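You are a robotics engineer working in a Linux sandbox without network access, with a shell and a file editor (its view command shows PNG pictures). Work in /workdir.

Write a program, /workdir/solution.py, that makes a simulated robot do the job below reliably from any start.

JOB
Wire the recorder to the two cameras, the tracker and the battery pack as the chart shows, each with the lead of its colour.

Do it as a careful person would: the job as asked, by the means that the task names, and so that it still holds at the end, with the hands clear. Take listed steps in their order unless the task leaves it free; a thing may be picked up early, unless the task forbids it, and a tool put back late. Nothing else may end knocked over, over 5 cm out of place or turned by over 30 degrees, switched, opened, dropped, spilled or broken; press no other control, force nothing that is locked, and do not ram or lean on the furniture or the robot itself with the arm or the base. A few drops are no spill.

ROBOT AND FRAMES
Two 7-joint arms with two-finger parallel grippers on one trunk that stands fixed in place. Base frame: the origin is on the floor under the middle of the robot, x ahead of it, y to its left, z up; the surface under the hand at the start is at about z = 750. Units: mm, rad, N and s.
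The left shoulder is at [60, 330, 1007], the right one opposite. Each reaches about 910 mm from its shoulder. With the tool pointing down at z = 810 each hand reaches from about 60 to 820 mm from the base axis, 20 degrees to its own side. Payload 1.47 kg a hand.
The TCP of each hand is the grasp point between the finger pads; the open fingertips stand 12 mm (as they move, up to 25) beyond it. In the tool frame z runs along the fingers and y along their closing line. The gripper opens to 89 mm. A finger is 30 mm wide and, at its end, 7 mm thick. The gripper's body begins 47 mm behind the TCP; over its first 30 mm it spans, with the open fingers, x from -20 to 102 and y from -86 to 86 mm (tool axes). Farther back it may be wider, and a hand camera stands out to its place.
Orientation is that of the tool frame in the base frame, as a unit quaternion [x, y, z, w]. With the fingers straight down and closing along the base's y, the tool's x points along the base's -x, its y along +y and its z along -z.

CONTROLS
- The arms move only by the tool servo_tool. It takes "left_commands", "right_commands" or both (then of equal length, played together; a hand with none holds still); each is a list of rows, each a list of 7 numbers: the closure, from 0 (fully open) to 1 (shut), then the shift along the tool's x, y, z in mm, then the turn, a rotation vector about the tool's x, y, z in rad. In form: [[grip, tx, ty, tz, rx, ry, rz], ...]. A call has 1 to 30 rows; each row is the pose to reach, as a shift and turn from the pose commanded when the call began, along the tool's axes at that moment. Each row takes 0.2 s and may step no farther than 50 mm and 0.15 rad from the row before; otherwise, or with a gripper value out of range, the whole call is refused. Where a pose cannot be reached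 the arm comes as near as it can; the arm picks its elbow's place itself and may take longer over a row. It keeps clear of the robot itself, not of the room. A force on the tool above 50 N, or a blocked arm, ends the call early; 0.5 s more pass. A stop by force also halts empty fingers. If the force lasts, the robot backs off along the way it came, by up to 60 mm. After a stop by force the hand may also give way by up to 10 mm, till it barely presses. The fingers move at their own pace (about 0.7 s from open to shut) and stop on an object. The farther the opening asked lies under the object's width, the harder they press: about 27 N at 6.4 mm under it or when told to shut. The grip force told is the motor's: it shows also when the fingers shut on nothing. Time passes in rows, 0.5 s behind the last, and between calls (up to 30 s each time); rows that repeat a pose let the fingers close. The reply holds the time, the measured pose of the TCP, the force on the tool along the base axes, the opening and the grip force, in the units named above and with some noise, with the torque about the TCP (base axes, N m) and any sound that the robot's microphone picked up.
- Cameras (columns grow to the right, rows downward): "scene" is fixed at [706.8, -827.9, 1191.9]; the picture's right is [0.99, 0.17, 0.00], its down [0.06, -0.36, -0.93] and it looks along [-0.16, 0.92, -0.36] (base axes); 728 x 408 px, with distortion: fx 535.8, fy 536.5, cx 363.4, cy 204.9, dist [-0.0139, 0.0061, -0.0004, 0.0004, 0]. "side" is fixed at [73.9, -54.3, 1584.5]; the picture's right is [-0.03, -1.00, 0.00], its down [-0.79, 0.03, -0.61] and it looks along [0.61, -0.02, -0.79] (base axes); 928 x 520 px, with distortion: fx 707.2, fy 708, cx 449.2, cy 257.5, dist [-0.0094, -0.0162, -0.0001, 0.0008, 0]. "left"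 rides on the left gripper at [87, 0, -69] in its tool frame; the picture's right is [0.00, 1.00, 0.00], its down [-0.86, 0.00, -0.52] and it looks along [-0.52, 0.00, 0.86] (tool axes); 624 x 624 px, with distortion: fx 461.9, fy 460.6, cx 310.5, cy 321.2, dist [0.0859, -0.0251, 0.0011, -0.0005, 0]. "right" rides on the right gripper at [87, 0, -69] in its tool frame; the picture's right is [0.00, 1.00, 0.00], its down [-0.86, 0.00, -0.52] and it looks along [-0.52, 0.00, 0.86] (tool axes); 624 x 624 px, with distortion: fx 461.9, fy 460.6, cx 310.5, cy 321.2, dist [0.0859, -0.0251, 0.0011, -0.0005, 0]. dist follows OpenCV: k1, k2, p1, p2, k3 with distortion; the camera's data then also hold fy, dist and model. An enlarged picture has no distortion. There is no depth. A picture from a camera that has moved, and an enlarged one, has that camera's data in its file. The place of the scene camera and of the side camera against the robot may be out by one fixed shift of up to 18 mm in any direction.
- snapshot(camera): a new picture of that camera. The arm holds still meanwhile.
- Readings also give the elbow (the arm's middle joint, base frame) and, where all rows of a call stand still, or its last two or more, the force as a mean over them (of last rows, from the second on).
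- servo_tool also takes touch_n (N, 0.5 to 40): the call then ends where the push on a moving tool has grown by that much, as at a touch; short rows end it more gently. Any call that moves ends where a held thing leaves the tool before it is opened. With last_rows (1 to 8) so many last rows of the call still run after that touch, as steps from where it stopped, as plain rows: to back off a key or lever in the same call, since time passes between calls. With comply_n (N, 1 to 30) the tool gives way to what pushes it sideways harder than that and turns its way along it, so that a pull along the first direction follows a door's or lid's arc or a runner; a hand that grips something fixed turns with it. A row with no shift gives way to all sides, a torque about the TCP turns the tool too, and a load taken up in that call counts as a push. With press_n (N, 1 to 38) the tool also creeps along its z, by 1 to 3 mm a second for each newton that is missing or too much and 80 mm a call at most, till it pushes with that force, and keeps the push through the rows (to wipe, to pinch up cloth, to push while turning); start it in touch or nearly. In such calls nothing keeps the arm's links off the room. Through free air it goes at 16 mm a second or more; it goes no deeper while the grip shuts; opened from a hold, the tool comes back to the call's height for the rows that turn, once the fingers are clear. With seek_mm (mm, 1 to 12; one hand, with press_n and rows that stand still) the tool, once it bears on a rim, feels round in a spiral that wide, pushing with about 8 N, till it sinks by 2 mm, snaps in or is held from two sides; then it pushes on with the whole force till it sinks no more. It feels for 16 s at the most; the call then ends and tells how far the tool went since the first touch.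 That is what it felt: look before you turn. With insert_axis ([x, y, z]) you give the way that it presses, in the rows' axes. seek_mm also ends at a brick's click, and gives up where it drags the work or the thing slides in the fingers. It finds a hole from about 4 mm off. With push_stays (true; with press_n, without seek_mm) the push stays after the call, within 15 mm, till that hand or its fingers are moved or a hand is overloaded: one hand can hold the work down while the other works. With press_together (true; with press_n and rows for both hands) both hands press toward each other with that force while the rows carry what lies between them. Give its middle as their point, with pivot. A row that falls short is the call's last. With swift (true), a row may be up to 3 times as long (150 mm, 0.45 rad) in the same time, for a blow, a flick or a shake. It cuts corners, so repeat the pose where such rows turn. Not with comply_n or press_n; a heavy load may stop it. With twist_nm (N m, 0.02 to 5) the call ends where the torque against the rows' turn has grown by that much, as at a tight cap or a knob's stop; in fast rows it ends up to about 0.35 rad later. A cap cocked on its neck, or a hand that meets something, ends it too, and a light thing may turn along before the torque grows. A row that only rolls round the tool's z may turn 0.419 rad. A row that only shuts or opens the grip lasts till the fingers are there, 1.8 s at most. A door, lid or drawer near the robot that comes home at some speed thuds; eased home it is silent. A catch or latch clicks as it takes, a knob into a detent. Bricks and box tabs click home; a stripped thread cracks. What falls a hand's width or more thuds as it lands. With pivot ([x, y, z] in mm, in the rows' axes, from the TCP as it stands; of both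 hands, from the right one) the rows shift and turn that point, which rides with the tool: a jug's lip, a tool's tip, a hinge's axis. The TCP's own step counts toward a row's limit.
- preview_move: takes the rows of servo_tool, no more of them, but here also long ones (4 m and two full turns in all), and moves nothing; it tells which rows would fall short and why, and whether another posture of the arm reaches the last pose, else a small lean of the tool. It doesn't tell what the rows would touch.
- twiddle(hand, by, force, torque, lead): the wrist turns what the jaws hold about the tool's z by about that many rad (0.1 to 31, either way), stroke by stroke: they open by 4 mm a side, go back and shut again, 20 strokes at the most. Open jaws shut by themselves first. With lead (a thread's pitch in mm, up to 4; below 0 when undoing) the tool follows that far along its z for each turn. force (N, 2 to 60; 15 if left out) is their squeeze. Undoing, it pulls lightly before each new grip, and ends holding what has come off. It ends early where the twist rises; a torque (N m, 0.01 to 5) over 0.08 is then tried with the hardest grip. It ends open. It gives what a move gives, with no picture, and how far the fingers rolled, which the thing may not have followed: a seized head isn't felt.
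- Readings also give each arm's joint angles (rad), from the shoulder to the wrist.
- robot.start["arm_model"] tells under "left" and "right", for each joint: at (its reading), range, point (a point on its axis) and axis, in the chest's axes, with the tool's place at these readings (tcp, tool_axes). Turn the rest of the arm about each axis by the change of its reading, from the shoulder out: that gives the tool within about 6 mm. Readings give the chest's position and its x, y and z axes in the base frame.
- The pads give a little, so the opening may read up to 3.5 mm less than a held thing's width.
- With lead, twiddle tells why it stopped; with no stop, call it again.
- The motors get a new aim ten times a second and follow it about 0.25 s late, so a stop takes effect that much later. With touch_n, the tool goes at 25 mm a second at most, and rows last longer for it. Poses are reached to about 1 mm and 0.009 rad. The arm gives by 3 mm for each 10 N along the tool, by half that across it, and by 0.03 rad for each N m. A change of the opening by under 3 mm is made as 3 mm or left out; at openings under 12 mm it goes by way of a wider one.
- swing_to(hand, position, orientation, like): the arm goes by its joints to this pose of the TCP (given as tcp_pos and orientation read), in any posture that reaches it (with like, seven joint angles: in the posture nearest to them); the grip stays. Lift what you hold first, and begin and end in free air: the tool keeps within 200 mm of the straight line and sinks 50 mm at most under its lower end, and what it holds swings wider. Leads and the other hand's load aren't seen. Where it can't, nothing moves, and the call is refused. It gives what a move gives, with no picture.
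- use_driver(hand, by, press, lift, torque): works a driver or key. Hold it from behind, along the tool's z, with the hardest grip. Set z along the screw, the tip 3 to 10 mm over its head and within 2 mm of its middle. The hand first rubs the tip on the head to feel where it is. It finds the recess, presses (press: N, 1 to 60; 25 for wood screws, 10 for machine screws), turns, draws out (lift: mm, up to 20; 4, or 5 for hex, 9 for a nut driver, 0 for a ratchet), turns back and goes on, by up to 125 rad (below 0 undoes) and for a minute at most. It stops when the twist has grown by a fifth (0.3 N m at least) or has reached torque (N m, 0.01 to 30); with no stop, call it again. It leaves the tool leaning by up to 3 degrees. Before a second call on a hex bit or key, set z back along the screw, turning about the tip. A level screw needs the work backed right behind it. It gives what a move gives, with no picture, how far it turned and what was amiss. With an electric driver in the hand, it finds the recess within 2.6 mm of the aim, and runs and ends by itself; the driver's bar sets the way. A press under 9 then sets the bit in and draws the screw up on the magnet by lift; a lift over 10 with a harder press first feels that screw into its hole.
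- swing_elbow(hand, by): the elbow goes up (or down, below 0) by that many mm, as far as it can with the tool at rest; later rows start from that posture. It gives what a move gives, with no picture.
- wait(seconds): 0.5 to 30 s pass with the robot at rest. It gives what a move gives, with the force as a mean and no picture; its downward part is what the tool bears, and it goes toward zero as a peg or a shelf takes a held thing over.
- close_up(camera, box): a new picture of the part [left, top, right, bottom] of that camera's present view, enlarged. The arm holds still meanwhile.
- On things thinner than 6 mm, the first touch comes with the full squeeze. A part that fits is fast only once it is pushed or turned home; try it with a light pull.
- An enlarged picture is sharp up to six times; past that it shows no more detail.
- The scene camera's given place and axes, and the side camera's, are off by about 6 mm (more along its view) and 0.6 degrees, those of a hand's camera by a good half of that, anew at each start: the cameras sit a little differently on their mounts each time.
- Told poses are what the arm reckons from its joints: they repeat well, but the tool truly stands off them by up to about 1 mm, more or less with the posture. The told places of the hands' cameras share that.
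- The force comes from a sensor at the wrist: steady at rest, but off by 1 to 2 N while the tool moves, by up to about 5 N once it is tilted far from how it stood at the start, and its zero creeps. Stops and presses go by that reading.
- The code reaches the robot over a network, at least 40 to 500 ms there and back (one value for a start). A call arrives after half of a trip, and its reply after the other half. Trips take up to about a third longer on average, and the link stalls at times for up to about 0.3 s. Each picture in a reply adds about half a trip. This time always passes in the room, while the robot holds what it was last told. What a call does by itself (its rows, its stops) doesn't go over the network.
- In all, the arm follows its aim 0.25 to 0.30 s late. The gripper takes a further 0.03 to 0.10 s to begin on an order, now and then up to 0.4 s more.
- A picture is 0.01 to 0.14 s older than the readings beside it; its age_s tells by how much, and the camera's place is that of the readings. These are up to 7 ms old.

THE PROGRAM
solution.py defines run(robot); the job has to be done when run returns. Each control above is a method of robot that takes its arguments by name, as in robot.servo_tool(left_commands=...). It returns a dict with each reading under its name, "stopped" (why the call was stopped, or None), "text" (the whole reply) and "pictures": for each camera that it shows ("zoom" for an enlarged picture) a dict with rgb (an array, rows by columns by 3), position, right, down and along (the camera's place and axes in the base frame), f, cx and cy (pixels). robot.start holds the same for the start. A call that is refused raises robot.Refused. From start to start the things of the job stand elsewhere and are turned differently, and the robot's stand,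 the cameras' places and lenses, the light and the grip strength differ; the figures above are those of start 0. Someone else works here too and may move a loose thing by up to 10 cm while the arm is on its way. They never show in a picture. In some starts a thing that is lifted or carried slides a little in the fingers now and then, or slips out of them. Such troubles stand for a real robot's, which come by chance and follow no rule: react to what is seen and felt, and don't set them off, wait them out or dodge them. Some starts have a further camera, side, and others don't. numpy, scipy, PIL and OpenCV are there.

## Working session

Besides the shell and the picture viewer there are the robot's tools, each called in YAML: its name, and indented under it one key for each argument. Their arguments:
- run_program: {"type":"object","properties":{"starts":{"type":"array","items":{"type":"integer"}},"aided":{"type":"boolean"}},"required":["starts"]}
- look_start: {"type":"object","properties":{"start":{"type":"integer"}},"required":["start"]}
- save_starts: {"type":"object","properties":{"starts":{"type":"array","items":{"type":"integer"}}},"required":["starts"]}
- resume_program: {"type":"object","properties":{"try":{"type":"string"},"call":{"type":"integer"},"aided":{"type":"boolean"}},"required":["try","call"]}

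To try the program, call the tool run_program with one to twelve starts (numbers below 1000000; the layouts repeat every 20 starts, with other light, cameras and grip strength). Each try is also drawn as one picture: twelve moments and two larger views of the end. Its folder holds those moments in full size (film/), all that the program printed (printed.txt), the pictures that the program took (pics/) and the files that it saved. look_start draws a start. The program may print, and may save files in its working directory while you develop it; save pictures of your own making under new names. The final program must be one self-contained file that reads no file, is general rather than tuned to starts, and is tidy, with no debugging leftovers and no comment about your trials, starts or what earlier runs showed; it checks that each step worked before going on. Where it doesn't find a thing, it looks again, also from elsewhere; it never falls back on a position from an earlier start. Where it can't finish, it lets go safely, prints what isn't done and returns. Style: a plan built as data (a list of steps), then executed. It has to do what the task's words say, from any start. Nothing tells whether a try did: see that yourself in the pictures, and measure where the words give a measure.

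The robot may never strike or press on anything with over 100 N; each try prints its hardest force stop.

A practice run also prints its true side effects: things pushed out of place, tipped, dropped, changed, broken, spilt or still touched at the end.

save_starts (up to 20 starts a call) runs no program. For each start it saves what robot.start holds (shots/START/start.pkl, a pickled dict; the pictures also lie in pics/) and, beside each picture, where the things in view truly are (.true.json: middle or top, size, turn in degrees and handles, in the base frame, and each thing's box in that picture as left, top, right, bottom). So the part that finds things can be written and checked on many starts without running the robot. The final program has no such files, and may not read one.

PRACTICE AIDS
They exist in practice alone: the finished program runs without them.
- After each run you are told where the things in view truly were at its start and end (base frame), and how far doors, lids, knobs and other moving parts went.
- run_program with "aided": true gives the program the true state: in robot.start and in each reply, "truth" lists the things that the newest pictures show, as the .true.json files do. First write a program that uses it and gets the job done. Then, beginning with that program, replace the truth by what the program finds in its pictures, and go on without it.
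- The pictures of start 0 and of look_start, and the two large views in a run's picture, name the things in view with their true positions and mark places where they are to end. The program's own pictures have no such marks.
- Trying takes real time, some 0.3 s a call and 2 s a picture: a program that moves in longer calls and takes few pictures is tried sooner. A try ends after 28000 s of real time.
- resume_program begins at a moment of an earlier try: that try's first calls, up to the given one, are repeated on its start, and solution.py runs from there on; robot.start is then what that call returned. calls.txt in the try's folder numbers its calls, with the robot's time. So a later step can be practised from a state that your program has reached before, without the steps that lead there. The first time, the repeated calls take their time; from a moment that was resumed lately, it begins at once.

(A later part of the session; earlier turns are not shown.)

run_program:
  starts: [300,301,302,303,304,305,306,307,308,309]

```text
start 300: the program ran to its end; ended at 798 s after 524 calls; force stops 0; side effects: none; picture: runs/040_start300/film.png
truly, at the start (base frame, mm): yellow lead middle [623.0, 4.0, 753.0]; yellow plug middle [783.0, -101.0, 757.0], turned -126.0 degrees; yellow plug middle [462.0, 110.0, 757.0], turned 57.0 degrees; red lead middle [638.0, -93.0, 752.0]; red plug middle [488.0, 25.0, 755.0], turned 52.0 degrees; red plug middle [787.0, -209.0, 755.0], turned -128.0 degrees; blue lead middle [725.0, 32.0, 752.0]; blue plug middle [857.0, -106.0, 755.0], turned -136.0 degrees; blue plug middle [594.0, 168.0, 755.0], turned 44.0 degrees; green lead middle [695.0, -26.0, 752.0]; green plug middle [563.0, 111.0, 756.0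], turned 44.0 degrees; green plug middle [829.0, -161.0, 756.0], turned -132.0 degrees; wiring chart middle [792.0, 158.0, 883.0], turned -44.0 degrees
truly, at the end (base frame, mm): yellow lead middle [384.0, -115.0, 766.0]; yellow plug middle [507.0, -101.0, 785.0], turned -45.0 degrees; yellow plug middle [391.0, 16.0, 786.0], turned -45.0 degrees; red lead middle [527.0, -259.0, 770.0]; red plug middle [534.0, -131.0, 786.0], turned -45.0 degrees; red plug middle [646.0, -245.0, 786.0], turned -45.0 degrees; blue lead middle [446.0, -173.0, 764.0]; blue plug middle [562.0, -159.0, 786.0], turned -45.0 degrees; blue plug middle [449.0, -47.0, 786.0], turned -45.0 degrees; green lead middle [586.0, -317.0, 767.0]; green plug middle [591.0, -187.0, 786.0], turned -45.0 degrees; green plug middle [707.0, -304.0, 786.0], turned -45.0 degrees; shipping label middle [877.0, -340.0, 825.0], turned -45.0 degrees; camera box middle [785.0, -439.0, 771.0], turned -41.0 degrees; label feeder middle [895.0, -321.0, 787.0], turned -45.0 degrees; return carton left bottom flap middle [905.0, -594.0, 759.0], turned to 0.0 degrees (shut 90.0, open 0.0)
truly, parts that move: return carton left bottom flap turns from 90 (shut) to 0 (open) degrees: 0 at the start, 0 to 0 on the way, 0 at the end; return carton left wall turns from 90 (shut) to 0 (open) degrees: 2 at the start, 2 to 2 on the way, 2 at the end
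find the rail
read the chart
look over the table
lay the blue lead ready
take one of its plugs
take its other plug
carry it over the rail
plug it into the camera B socket
plug it into the recorder CAM B socket
check the sockets and look over the table
lay the yellow lead ready
take one of its plugs
take its other plug
carry it over the rail
plug it into the tracker socket
plug it into the recorder NET socket
check the sockets and look over the table
lay the green lead ready
take one of its plugs
take its other plug
carry it over the rail
plug it into the recorder POWER socket
plug it into the battery socket
check the sockets and look over the table
lay the red lead ready
take one of its plugs
take its other plug
carry it over the rail
plug it into the recorder CAM A socket
plug it into the camera A socket
check the sockets and look over the table
All four leads are plugged in.

start 301: the program ran to its end; ended at 819 s after 493 calls; force stops 0; side effects: none; picture: runs/040_start301/film.png
truly, at the start (base frame, mm): yellow lead middle [680.0, 30.0, 753.0]; yellow plug middle [821.0, -100.0, 757.0], turned -137.0 degrees; yellow plug middle [537.0, 158.0, 757.0], turned 46.0 degrees; red lead middle [618.0, -48.0, 752.0]; red plug middle [484.0, 87.0, 755.0], turned 45.0 degrees; red plug middle [751.0, -183.0, 755.0], turned -135.0 degrees; blue lead middle [743.0, 16.0, 752.0]; blue plug middle [878.0, -119.0, 755.0], turned -135.0 degrees; blue plug middle [609.0, 150.0, 755.0], turned 45.0 degrees; green lead middle [740.0, -53.0, 753.0]; green plug middle [591.0, 61.0, 756.0], turned 54.0 degrees; green plug middle [884.0, -176.0, 756.0], turned -128.0 degrees
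truly, at the end (base frame, mm): yellow lead middle [385.0, -116.0, 766.0]; yellow plug middle [507.0, -101.0, 785.0], turned -45.0 degrees; yellow plug middle [391.0, 16.0, 786.0], turned -45.0 degrees; red lead middle [528.0, -259.0, 765.0]; red plug middle [534.0, -131.0, 786.0], turned -45.0 degrees; red plug middle [646.0, -245.0, 785.0], turned -45.0 degrees; blue lead middle [446.0, -174.0, 764.0]; blue plug middle [562.0, -159.0, 786.0], turned -45.0 degrees; blue plug middle [448.0, -47.0, 786.0], turned -45.0 degrees; green lead middle [592.0, -319.0, 764.0]; green plug middle [591.0, -187.0, 786.0], turned -45.0 degrees; green plug middle [707.0, -304.0, 785.0], turned -45.0 degrees; shipping label middle [877.0, -340.0, 825.0], turned -45.0 degrees; camera box middle [785.0, -439.0, 771.0], turned -41.0 degrees; label feeder middle [895.0, -321.0, 787.0], turned -45.0 degrees; return carton left wall middle [969.0, -530.0, 759.0], turned to 2.0 degrees (shut 90.0, open 0.0)
truly, parts that move: return carton left wall turns from 90 (shut) to 0 (open) degrees: 2 at the start, 2 to 2 on the way, 2 at the end
find the rail
read the chart
look over the table
lay the red lead ready
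take one of its plugs
take its other plug
carry it over the rail
plug it into the recorder CAM A socket
plug it into the camera A socket
check the sockets and look over the table
lay the blue lead ready
take one of its plugs
take its other plug
carry it over the rail
plug it into the camera B socket
plug it into the recorder CAM B socket
check the sockets and look over the table
lay the green lead ready
take one of its plugs
take its other plug
carry it over the rail
plug it into the recorder POWER socket
plug it into the battery socket
check the sockets and look over the table
lay the yellow lead ready
take one of its plugs
take its other plug
carry it over the rail
plug it into the tracker socket
plug it into the recorder NET socket
check the sockets and look over the table
All four leads are plugged in.

start 302: the program ran to its end; ended at 893 s after 477 calls; force stops 0; side effects: none; picture: runs/040_start302/film.png
truly, at the start (base frame, mm): yellow lead middle [732.0, 20.0, 753.0]; yellow plug middle [884.0, -90.0, 757.0], turned -116.0 degrees; yellow plug middle [601.0, 158.0, 757.0], turned 42.0 degrees; red lead middle [678.0, -114.0, 752.0]; red plug middle [557.0, 31.0, 755.0], turned 40.0 degrees; red plug middle [803.0, -253.0, 755.0], turned -135.0 degrees; blue lead middle [763.0, -44.0, 754.0]; blue plug middle [887.0, -185.0, 755.0], turned -131.0 degrees; blue plug middle [660.0, 113.0, 755.0], turned 31.0 degrees; green lead middle [655.0, -36.0, 752.0]; green plug middle [525.0, 99.0, 756.0], turned 48.0 degrees; green plug middle [763.0, -190.0, 756.0], turned -151.0 degrees
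truly, at the end (base frame, mm): yellow lead middle [384.0, -115.0, 767.0]; yellow plug middle [507.0, -101.0, 786.0], turned -45.0 degrees; yellow plug middle [390.0, 16.0, 785.0], turned -45.0 degrees; red lead middle [528.0, -259.0, 766.0]; red plug middle [534.0, -131.0, 785.0], turned -45.0 degrees; red plug middle [646.0, -245.0, 786.0], turned -45.0 degrees; blue lead middle [444.0, -175.0, 767.0]; blue plug middle [562.0, -159.0, 785.0], turned -45.0 degrees; blue plug middle [448.0, -46.0, 786.0], turned -45.0 degrees; green lead middle [586.0, -318.0, 767.0]; green plug middle [591.0, -187.0, 785.0], turned -45.0 degrees; green plug middle [707.0, -304.0, 785.0], turned -45.0 degrees; shipping label middle [877.0, -340.0, 825.0], turned -45.0 degrees; camera box middle [785.0, -439.0, 771.0], turned -41.0 degrees; label feeder middle [895.0, -321.0, 787.0], turned -45.0 degrees
truly, parts that move: return carton left wall turns from 90 (shut) to 0 (open) degrees: 2 at the start, 2 to 2 on the way, 2 at the end
find the rail
read the chart
look over the table
lay the red lead ready
take one of its plugs
take its other plug
carry it over the rail
plug it into the recorder CAM A socket
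plug it into the camera A socket
check the sockets and look over the table
lay the green lead ready
take one of its plugs
take its other plug
carry it over the rail
plug it into the recorder POWER socket
plug it into the battery socket
check the sockets and look over the table
lay the blue lead ready
take one of its plugs
take its other plug
carry it over the rail
plug it into the camera B socket
plug it into the recorder CAM B socket
check the sockets and look over the table
lay the yellow lead ready
take one of its plugs
take its other plug
carry it over the rail
plug it into the tracker socket
plug it into the recorder NET socket
check the sockets and look over the table
All four leads are plugged in.

start 303: the program ran to its end; ended at 723 s after 509 calls; force stops 0; side effects: none; picture: runs/040_start303/film.png
truly, at the start (base frame, mm): yellow lead middle [652.0, 42.0, 753.0]; yellow plug middle [794.0, -88.0, 757.0], turned -132.0 degrees; yellow plug middle [509.0, 171.0, 757.0], turned 48.0 degrees; red lead middle [605.0, -61.0, 752.0]; red plug middle [489.0, 90.0, 755.0], turned 38.0 degrees; red plug middle [722.0, -210.0, 755.0], turned -142.0 degrees; blue lead middle [722.0, 32.0, 752.0]; blue plug middle [859.0, -100.0, 755.0], turned -134.0 degrees; blue plug middle [587.0, 164.0, 755.0], turned 46.0 degrees; green lead middle [715.0, -56.0, 752.0]; green plug middle [582.0, 82.0, 756.0], turned 44.0 degrees; green plug middle [850.0, -190.0, 756.0], turned -136.0 degrees
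truly, at the end (base frame, mm): yellow lead middle [385.0, -115.0, 767.0]; yellow plug middle [507.0, -101.0, 786.0], turned -45.0 degrees; yellow plug middle [391.0, 16.0, 786.0], turned -45.0 degrees; red lead middle [527.0, -259.0, 766.0]; red plug middle [534.0, -131.0, 785.0], turned -45.0 degrees; red plug middle [646.0, -245.0, 785.0], turned -45.0 degrees; blue lead middle [442.0, -175.0, 768.0]; blue plug middle [563.0, -159.0, 786.0], turned -45.0 degrees; blue plug middle [448.0, -47.0, 785.0], turned -45.0 degrees; green lead middle [587.0, -317.0, 767.0]; green plug middle [591.0, -187.0, 786.0], turned -45.0 degrees; green plug middle [708.0, -304.0, 786.0], turned -45.0 degrees; shipping label middle [877.0, -340.0, 825.0], turned -45.0 degrees; camera box middle [785.0, -439.0, 771.0], turned -41.0 degrees; label feeder middle [895.0, -321.0, 787.0], turned -45.0 degrees; return carton left bottom flap middle [905.0, -594.0, 759.0], turned to 0.0 degrees (shut 90.0, open 0.0)
truly, parts that move: return carton left bottom flap turns from 90 (shut) to 0 (open) degrees: 0 at the start, 0 to 0 on the way, 0 at the end; return carton left wall turns from 90 (shut) to 0 (open) degrees: 2 at the start, 2 to 2 on the way, 2 at the end
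find the rail
read the chart
look over the table
lay the green lead ready
take one of its plugs
take its other plug
carry it over the rail
plug it into the recorder POWER socket
plug it into the battery socket
check the sockets and look over the table
lay the yellow lead ready
take one of its plugs
take its other plug
carry it over the rail
plug it into the tracker socket
plug it into the recorder NET socket
check the sockets and look over the table
lay the red lead ready
take one of its plugs
Planning anew: the red plug slipped out of the left hand.
look over the table
lay the red lead ready
take one of its plugs
take its other plug
carry it over the rail
plug it into the recorder CAM A socket
plug it into the camera A socket
check the sockets and look over the table
lay the blue lead ready
take one of its plugs
take its other plug
carry it over the rail
plug it into the camera B socket
plug it into the recorder CAM B socket
check the sockets and look over the table
All four leads are plugged in.

start 304: the program ran to its end; ended at 884 s after 497 calls; force stops 0; side effects: none; picture: runs/040_start304/film.png
truly, at the start (base frame, mm): yellow lead middle [625.0, 16.0, 753.0]; yellow plug middle [782.0, -87.0, 757.0], turned -117.0 degrees; yellow plug middle [482.0, 142.0, 757.0], turned 49.0 degrees; red lead middle [634.0, -108.0, 752.0]; red plug middle [504.0, 31.0, 755.0], turned 43.0 degrees; red plug middle [763.0, -246.0, 755.0], turned -137.0 degrees; blue lead middle [744.0, 7.0, 752.0]; blue plug middle [879.0, -127.0, 755.0], turned -135.0 degrees; blue plug middle [609.0, 140.0, 755.0], turned 45.0 degrees; green lead middle [709.0, -48.0, 752.0]; green plug middle [578.0, 91.0, 756.0], turned 40.0 degrees; green plug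 middle [846.0, -182.0, 756.0], turned -134.0 degrees; camera box middle [785.0, -439.0, 771.0], turned -41.0 degrees; shipping label middle [877.0, -340.0, 825.0], turned -45.0 degrees; label feeder middle [895.0, -321.0, 787.0], turned -45.0 degrees
truly, at the end (base frame, mm): yellow lead middle [385.0, -115.0, 767.0]; yellow plug middle [507.0, -101.0, 786.0], turned -45.0 degrees; yellow plug middle [391.0, 16.0, 786.0], turned -45.0 degrees; red lead middle [527.0, -259.0, 768.0]; red plug middle [534.0, -131.0, 786.0], turned -45.0 degrees; red plug middle [646.0, -245.0, 786.0], turned -45.0 degrees; blue lead middle [443.0, -175.0, 767.0]; blue plug middle [562.0, -159.0, 786.0], turned -45.0 degrees; blue plug middle [448.0, -47.0, 785.0], turned -45.0 degrees; green lead middle [587.0, -317.0, 767.0]; green plug middle [591.0, -187.0, 786.0], turned -45.0 degrees; green plug middle [707.0, -304.0, 786.0], turned -45.0 degrees; shipping label middle [877.0, -340.0, 825.0], turned -45.0 degrees; camera box middle [785.0, -439.0, 771.0], turned -41.0 degrees; label feeder middle [895.0, -321.0, 787.0], turned -45.0 degrees
truly, parts that move: return carton left bottom flap turns from 90 (shut) to 0 (open) degrees: 0 at the start, 0 to 0 on the way, 0 at the end
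find the rail
read the chart
look over the table
lay the yellow lead ready
take one of its plugs
take its other plug
carry it over the rail
plug it into the tracker socket
plug it into the recorder NET socket
check the sockets and look over the table
lay the blue lead ready
take one of its plugs
take its other plug
carry it over the rail
plug it into the camera B socket
plug it into the recorder CAM B socket
check the sockets and look over the table
lay the green lead ready
take one of its plugs
take its other plug
carry it over the rail
plug it into the recorder POWER socket
plug it into the battery socket
check the sockets and look over the table
lay the red lead ready
take one of its plugs
take its other plug
carry it over the rail
plug it into the recorder CAM A socket
plug it into the camera A socket
check the sockets and look over the table
All four leads are plugged in.

start 305: the program ran to its end; ended at 731 s after 473 calls; force stops 0; side effects: none; picture: runs/040_start305/film.png
truly, at the start (base frame, mm): yellow lead middle [635.0, 0.0, 756.0]; yellow plug middle [784.0, -111.0, 758.0], turned -118.0 degrees; yellow plug middle [508.0, 141.0, 757.0], turned 42.0 degrees; red lead middle [583.0, -29.0, 752.0]; red plug middle [462.0, 119.0, 755.0], turned 39.0 degrees; red plug middle [703.0, -175.0, 755.0], turned -141.0 degrees; blue lead middle [719.0, -52.0, 752.0]; blue plug middle [808.0, -216.0, 755.0], turned -140.0 degrees; blue plug middle [636.0, 114.0, 755.0], turned 28.0 degrees; green lead middle [699.0, -59.0, 753.0]; green plug middle [537.0, 9.0, 756.0], turned 90.0 degrees; green plug middle [839.0, -182.0, 756.0], turned -130.0 degrees
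truly, at the end (base frame, mm): yellow lead middle [385.0, -116.0, 766.0]; yellow plug middle [507.0, -101.0, 786.0], turned -45.0 degrees; yellow plug middle [391.0, 16.0, 786.0], turned -45.0 degrees; red lead middle [527.0, -259.0, 768.0]; red plug middle [534.0, -131.0, 785.0], turned -45.0 degrees; red plug middle [646.0, -245.0, 785.0], turned -45.0 degrees; blue lead middle [443.0, -174.0, 768.0]; blue plug middle [562.0, -159.0, 786.0], turned -45.0 degrees; blue plug middle [448.0, -47.0, 786.0], turned -45.0 degrees; green lead middle [587.0, -317.0, 768.0]; green plug middle [591.0, -187.0, 786.0], turned -45.0 degrees; green plug middle [707.0, -304.0, 787.0], turned -45.0 degrees; shipping label middle [877.0, -340.0, 825.0], turned -45.0 degrees; camera box middle [785.0, -439.0, 771.0], turned -41.0 degrees; label feeder middle [895.0, -321.0, 787.0], turned -45.0 degrees; return carton left bottom flap middle [905.0, -594.0, 759.0], turned to 0.0 degrees (shut 90.0, open 0.0)
truly, parts that move: return carton left bottom flap turns from 90 (shut) to 0 (open) degrees: 0 at the start, 0 to 0 on the way, 0 at the end; return carton left wall turns from 90 (shut) to 0 (open) degrees: 2 at the start, 2 to 2 on the way, 2 at the end
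find the rail
read the chart
look over the table
lay the yellow lead ready
take one of its plugs
take its other plug
carry it over the rail
plug it into the tracker socket
plug it into the recorder NET socket
check the sockets and look over the table
lay the green lead ready
take one of its plugs
take its other plug
carry it over the rail
plug it into the recorder POWER socket
plug it into the battery socket
check the sockets and look over the table
lay the blue lead ready
take one of its plugs
take its other plug
carry it over the rail
plug it into the camera B socket
plug it into the recorder CAM B socket
check the sockets and look over the table
lay the red lead ready
take one of its plugs
take its other plug
carry it over the rail
plug it into the recorder CAM A socket
plug it into the camera A socket
check the sockets and look over the table
All four leads are plugged in.

start 306: the program ran to its end; ended at 831 s after 512 calls; force stops 0; side effects: none; picture: runs/040_start306/film.png
truly, at the start (base frame, mm): yellow lead middle [630.0, 18.0, 753.0]; yellow plug middle [786.0, -87.0, 757.0], turned -138.0 degrees; yellow plug middle [497.0, 152.0, 757.0], turned 29.0 degrees; red lead middle [599.0, -35.0, 752.0]; red plug middle [465.0, 101.0, 755.0], turned 45.0 degrees; red plug middle [732.0, -170.0, 755.0], turned -135.0 degrees; blue lead middle [747.0, -11.0, 752.0]; blue plug middle [874.0, -153.0, 755.0], turned -139.0 degrees; blue plug middle [637.0, 143.0, 755.0], turned 26.0 degrees; green lead middle [644.0, 46.0, 753.0]; green plug middle [544.0, 205.0, 756.0], turned 29.0 degrees; green plug middle [749.0, -111.0, 756.0], turned -137.0 degrees
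truly, at the end (base frame, mm): yellow lead middle [384.0, -115.0, 766.0]; yellow plug middle [507.0, -101.0, 786.0], turned -45.0 degrees; yellow plug middle [391.0, 16.0, 786.0], turned -45.0 degrees; red lead middle [528.0, -259.0, 767.0]; red plug middle [534.0, -130.0, 786.0], turned -45.0 degrees; red plug middle [646.0, -245.0, 786.0], turned -45.0 degrees; blue lead middle [443.0, -174.0, 768.0]; blue plug middle [562.0, -159.0, 786.0], turned -45.0 degrees; blue plug middle [448.0, -46.0, 786.0], turned -45.0 degrees; green lead middle [587.0, -317.0, 767.0]; green plug middle [591.0, -187.0, 786.0], turned -45.0 degrees; green plug middle [708.0, -304.0, 786.0], turned -45.0 degrees; shipping label middle [877.0, -339.0, 825.0], turned -45.0 degrees; camera box middle [785.0, -438.0, 771.0], turned -41.0 degrees; label feeder middle [895.0, -321.0, 787.0], turned -45.0 degrees; return carton left top flap middle [1032.0, -467.0, 759.0], turned to 0.0 degrees (shut 90.0, open 0.0)
truly, parts that move: return carton left bottom flap turns from 90 (shut) to 0 (open) degrees: 0 at the start, 0 to 0 on the way, 0 at the end; return carton left wall turns from 90 (shut) to 0 (open) degrees: 2 at the start, 2 to 2 on the way, 2 at the end; return carton left top flap turns from 90 (shut) to 0 (open) degrees: 0 at the start, 0 to 0 on the way, 0 at the end
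find the rail
read the chart
look over the table
lay the green lead ready
take one of its plugs
take its other plug
carry it over the rail
plug it into the recorder POWER socket
plug it into the battery socket
check the sockets and look over the table
lay the yellow lead ready
take one of its plugs
take its other plug
carry it over the rail
plug it into the tracker socket
plug it into the recorder NET socket
check the sockets and look over the table
lay the red lead ready
take one of its plugs
take its other plug
carry it over the rail
plug it into the recorder CAM A socket
plug it into the camera A socket
check the sockets and look over the table
lay the blue lead ready
take one of its plugs
take its other plug
carry it over the rail
plug it into the camera B socket
plug it into the recorder CAM B socket
check the sockets and look over the table
All four leads are plugged in.

start 307: the program ran to its end; ended at 712 s after 496 calls; force stops 0; side effects: none; picture: runs/040_start307/film.png
truly, at the start (base frame, mm): yellow lead middle [706.0, 14.0, 753.0]; yellow plug middle [851.0, -112.0, 757.0], turned -131.0 degrees; yellow plug middle [561.0, 140.0, 757.0], turned 49.0 degrees; red lead middle [588.0, -32.0, 753.0]; red plug middle [471.0, 117.0, 755.0], turned 39.0 degrees; red plug middle [708.0, -177.0, 755.0], turned -140.0 degrees; blue lead middle [745.0, 29.0, 752.0]; blue plug middle [886.0, -98.0, 755.0], turned -132.0 degrees; blue plug middle [604.0, 156.0, 755.0], turned 48.0 degrees; green lead middle [647.0, -96.0, 753.0]; green plug middle [500.0, 20.0, 756.0], turned 56.0 degrees; green plug middle [791.0, -219.0, 756.0], turned -130.0 degrees
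truly, at the end (base frame, mm): yellow lead middle [385.0, -116.0, 766.0]; yellow plug middle [507.0, -101.0, 785.0], turned -45.0 degrees; yellow plug middle [391.0, 16.0, 786.0], turned -45.0 degrees; red lead middle [528.0, -259.0, 768.0]; red plug middle [534.0, -131.0, 786.0], turned -45.0 degrees; red plug middle [646.0, -245.0, 786.0], turned -45.0 degrees; blue lead middle [443.0, -175.0, 767.0]; blue plug middle [563.0, -159.0, 786.0], turned -45.0 degrees; blue plug middle [448.0, -47.0, 785.0], turned -45.0 degrees; green lead middle [586.0, -318.0, 766.0]; green plug middle [591.0, -187.0, 786.0], turned -45.0 degrees; green plug middle [707.0, -304.0, 785.0], turned -45.0 degrees; shipping label middle [877.0, -340.0, 825.0], turned -45.0 degrees; camera box middle [785.0, -439.0, 771.0], turned -41.0 degrees; label feeder middle [895.0, -321.0, 787.0], turned -45.0 degrees; return carton left wall middle [969.0, -530.0, 759.0], turned to 2.0 degrees (shut 90.0, open 0.0)
truly, parts that move: return carton left wall turns from 90 (shut) to 0 (open) degrees: 2 at the start, 2 to 2 on the way, 2 at the end; return carton left bottom flap turns from 90 (shut) to 0 (open) degrees: 0 at the start, 0 to 0 on the way, 0 at the end
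find the rail
read the chart
look over the table
lay the yellow lead ready
take one of its plugs
take its other plug
carry it over the rail
plug it into the tracker socket
plug it into the recorder NET socket
check the sockets and look over the table
lay the blue lead ready
take one of its plugs
take its other plug
carry it over the rail
plug it into the camera B socket
plug it into the recorder CAM B socket
check the sockets and look over the table
lay the green lead ready
take one of its plugs
take its other plug
carry it over the rail
plug it into the recorder POWER socket
plug it into the battery socket
check the sockets and look over the table
lay the red lead ready
take one of its plugs
take its other plug
carry it over the rail
plug it into the recorder CAM A socket
plug it into the camera A socket
check the sockets and look over the table
All four leads are plugged in.

start 308: the program ran to its end; ended at 785 s after 472 calls; force stops 0; side effects: none; picture: runs/040_start308/film.png
truly, at the start (base frame, mm): yellow lead middle [691.0, 74.0, 753.0]; yellow plug middle [827.0, -62.0, 757.0], turned -130.0 degrees; yellow plug middle [570.0, 225.0, 757.0], turned 35.0 degrees; red lead middle [660.0, -100.0, 752.0]; red plug middle [544.0, 52.0, 755.0], turned 37.0 degrees; red plug middle [775.0, -250.0, 755.0], turned -143.0 degrees; blue lead middle [775.0, -28.0, 752.0]; blue plug middle [883.0, -185.0, 755.0], turned -145.0 degrees; blue plug middle [668.0, 129.0, 755.0], turned 35.0 degrees; green lead middle [650.0, 10.0, 752.0]; green plug middle [522.0, 151.0, 756.0], turned 42.0 degrees; green plug middle [779.0, -131.0, 756.0], turned -138.0 degrees
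truly, at the end (base frame, mm): yellow lead middle [385.0, -116.0, 766.0]; yellow plug middle [507.0, -101.0, 786.0], turned -45.0 degrees; yellow plug middle [391.0, 16.0, 786.0], turned -45.0 degrees; red lead middle [528.0, -259.0, 767.0]; red plug middle [534.0, -131.0, 786.0], turned -45.0 degrees; red plug middle [646.0, -245.0, 786.0], turned -45.0 degrees; blue lead middle [443.0, -175.0, 769.0]; blue plug middle [563.0, -159.0, 786.0], turned -45.0 degrees; blue plug middle [448.0, -47.0, 786.0], turned -45.0 degrees; green lead middle [586.0, -318.0, 768.0]; green plug middle [591.0, -187.0, 786.0], turned -44.0 degrees; green plug middle [707.0, -304.0, 786.0], turned -45.0 degrees; shipping label middle [877.0, -340.0, 825.0], turned -45.0 degrees; camera box middle [785.0, -439.0, 771.0], turned -41.0 degrees; label feeder middle [895.0, -321.0, 787.0], turned -45.0 degrees; return carton left bottom flap middle [905.0, -594.0, 759.0], turned to 0.0 degrees (shut 90.0, open 0.0)
truly, parts that move: return carton left bottom flap turns from 90 (shut) to 0 (open) degrees: 0 at the start, 0 to 0 on the way, 0 at the end; return carton left wall turns from 90 (shut) to 0 (open) degrees: 2 at the start, 2 to 2 on the way, 2 at the end
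find the rail
read the chart
look over the table
lay the red lead ready
take one of its plugs
take its other plug
carry it over the rail
plug it into the recorder CAM A socket
plug it into the camera A socket
check the sockets and look over the table
lay the green lead ready
take one of its plugs
take its other plug
carry it over the rail
plug it into the recorder POWER socket
plug it into the battery socket
check the sockets and look over the table
lay the yellow lead ready
take one of its plugs
take its other plug
carry it over the rail
plug it into the tracker socket
plug it into the recorder NET socket
check the sockets and look over the table
lay the blue lead ready
take one of its plugs
take its other plug
carry it over the rail
plug it into the camera B socket
plug it into the recorder CAM B socket
check the sockets and look over the table
All four leads are plugged in.

start 309: the program ran to its end; ended at 811 s after 477 calls; force stops 0; side effects: none; picture: runs/040_start309/film.png
truly, at the start (base frame, mm): yellow lead middle [639.0, 25.0, 753.0]; yellow plug middle [787.0, -89.0, 757.0], turned -122.0 degrees; yellow plug middle [497.0, 150.0, 757.0], turned 53.0 degrees; red lead middle [613.0, -93.0, 752.0]; red plug middle [473.0, 36.0, 755.0], turned 47.0 degrees; red plug middle [753.0, -221.0, 755.0], turned -133.0 degrees; blue lead middle [749.0, 3.0, 752.0]; blue plug middle [889.0, -126.0, 755.0], turned -133.0 degrees; blue plug middle [610.0, 132.0, 755.0], turned 47.0 degrees; green lead middle [722.0, -67.0, 753.0]; green plug middle [586.0, 61.0, 757.0], turned 46.0 degrees; green plug middle [852.0, -204.0, 756.0], turned -136.0 degrees
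truly, at the end (base frame, mm): yellow lead middle [385.0, -115.0, 767.0]; yellow plug middle [507.0, -101.0, 786.0], turned -45.0 degrees; yellow plug middle [391.0, 16.0, 786.0], turned -45.0 degrees; red lead middle [528.0, -259.0, 768.0]; red plug middle [534.0, -131.0, 786.0], turned -45.0 degrees; red plug middle [646.0, -245.0, 786.0], turned -45.0 degrees; blue lead middle [443.0, -174.0, 767.0]; blue plug middle [562.0, -159.0, 786.0], turned -45.0 degrees; blue plug middle [448.0, -47.0, 785.0], turned -45.0 degrees; green lead middle [590.0, -318.0, 765.0]; green plug middle [591.0, -187.0, 786.0], turned -45.0 degrees; green plug middle [708.0, -304.0, 786.0], turned -45.0 degrees; shipping label middle [877.0, -340.0, 825.0], turned -45.0 degrees; camera box middle [785.0, -439.0, 771.0], turned -41.0 degrees; label feeder middle [895.0, -321.0, 787.0], turned -45.0 degrees; return carton left bottom flap middle [905.0, -594.0, 759.0], turned to 0.0 degrees (shut 90.0, open 0.0)
truly, parts that move: return carton left bottom flap turns from 90 (shut) to 0 (open) degrees: 0 at the start, 0 to 0 on the way, 0 at the end; return carton left wall turns from 90 (shut) to 0 (open) degrees: 2 at the start, 2 to 2 on the way, 2 at the end
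find the rail
read the chart
look over the table
lay the blue lead ready
take one of its plugs
take its other plug
carry it over the rail
plug it into the camera B socket
plug it into the recorder CAM B socket
check the sockets and look over the table
lay the red lead ready
take one of its plugs
take its other plug
carry it over the rail
plug it into the recorder CAM A socket
plug it into the camera A socket
check the sockets and look over the table
lay the green lead ready
take one of its plugs
take its other plug
carry it over the rail
plug it into the recorder POWER socket
plug it into the battery socket
check the sockets and look over the table
lay the yellow lead ready
take one of its plugs
take its other plug
carry it over the rail
plug it into the tracker socket
plug it into the recorder NET socket
check the sockets and look over the table
All four leads are plugged in.
```

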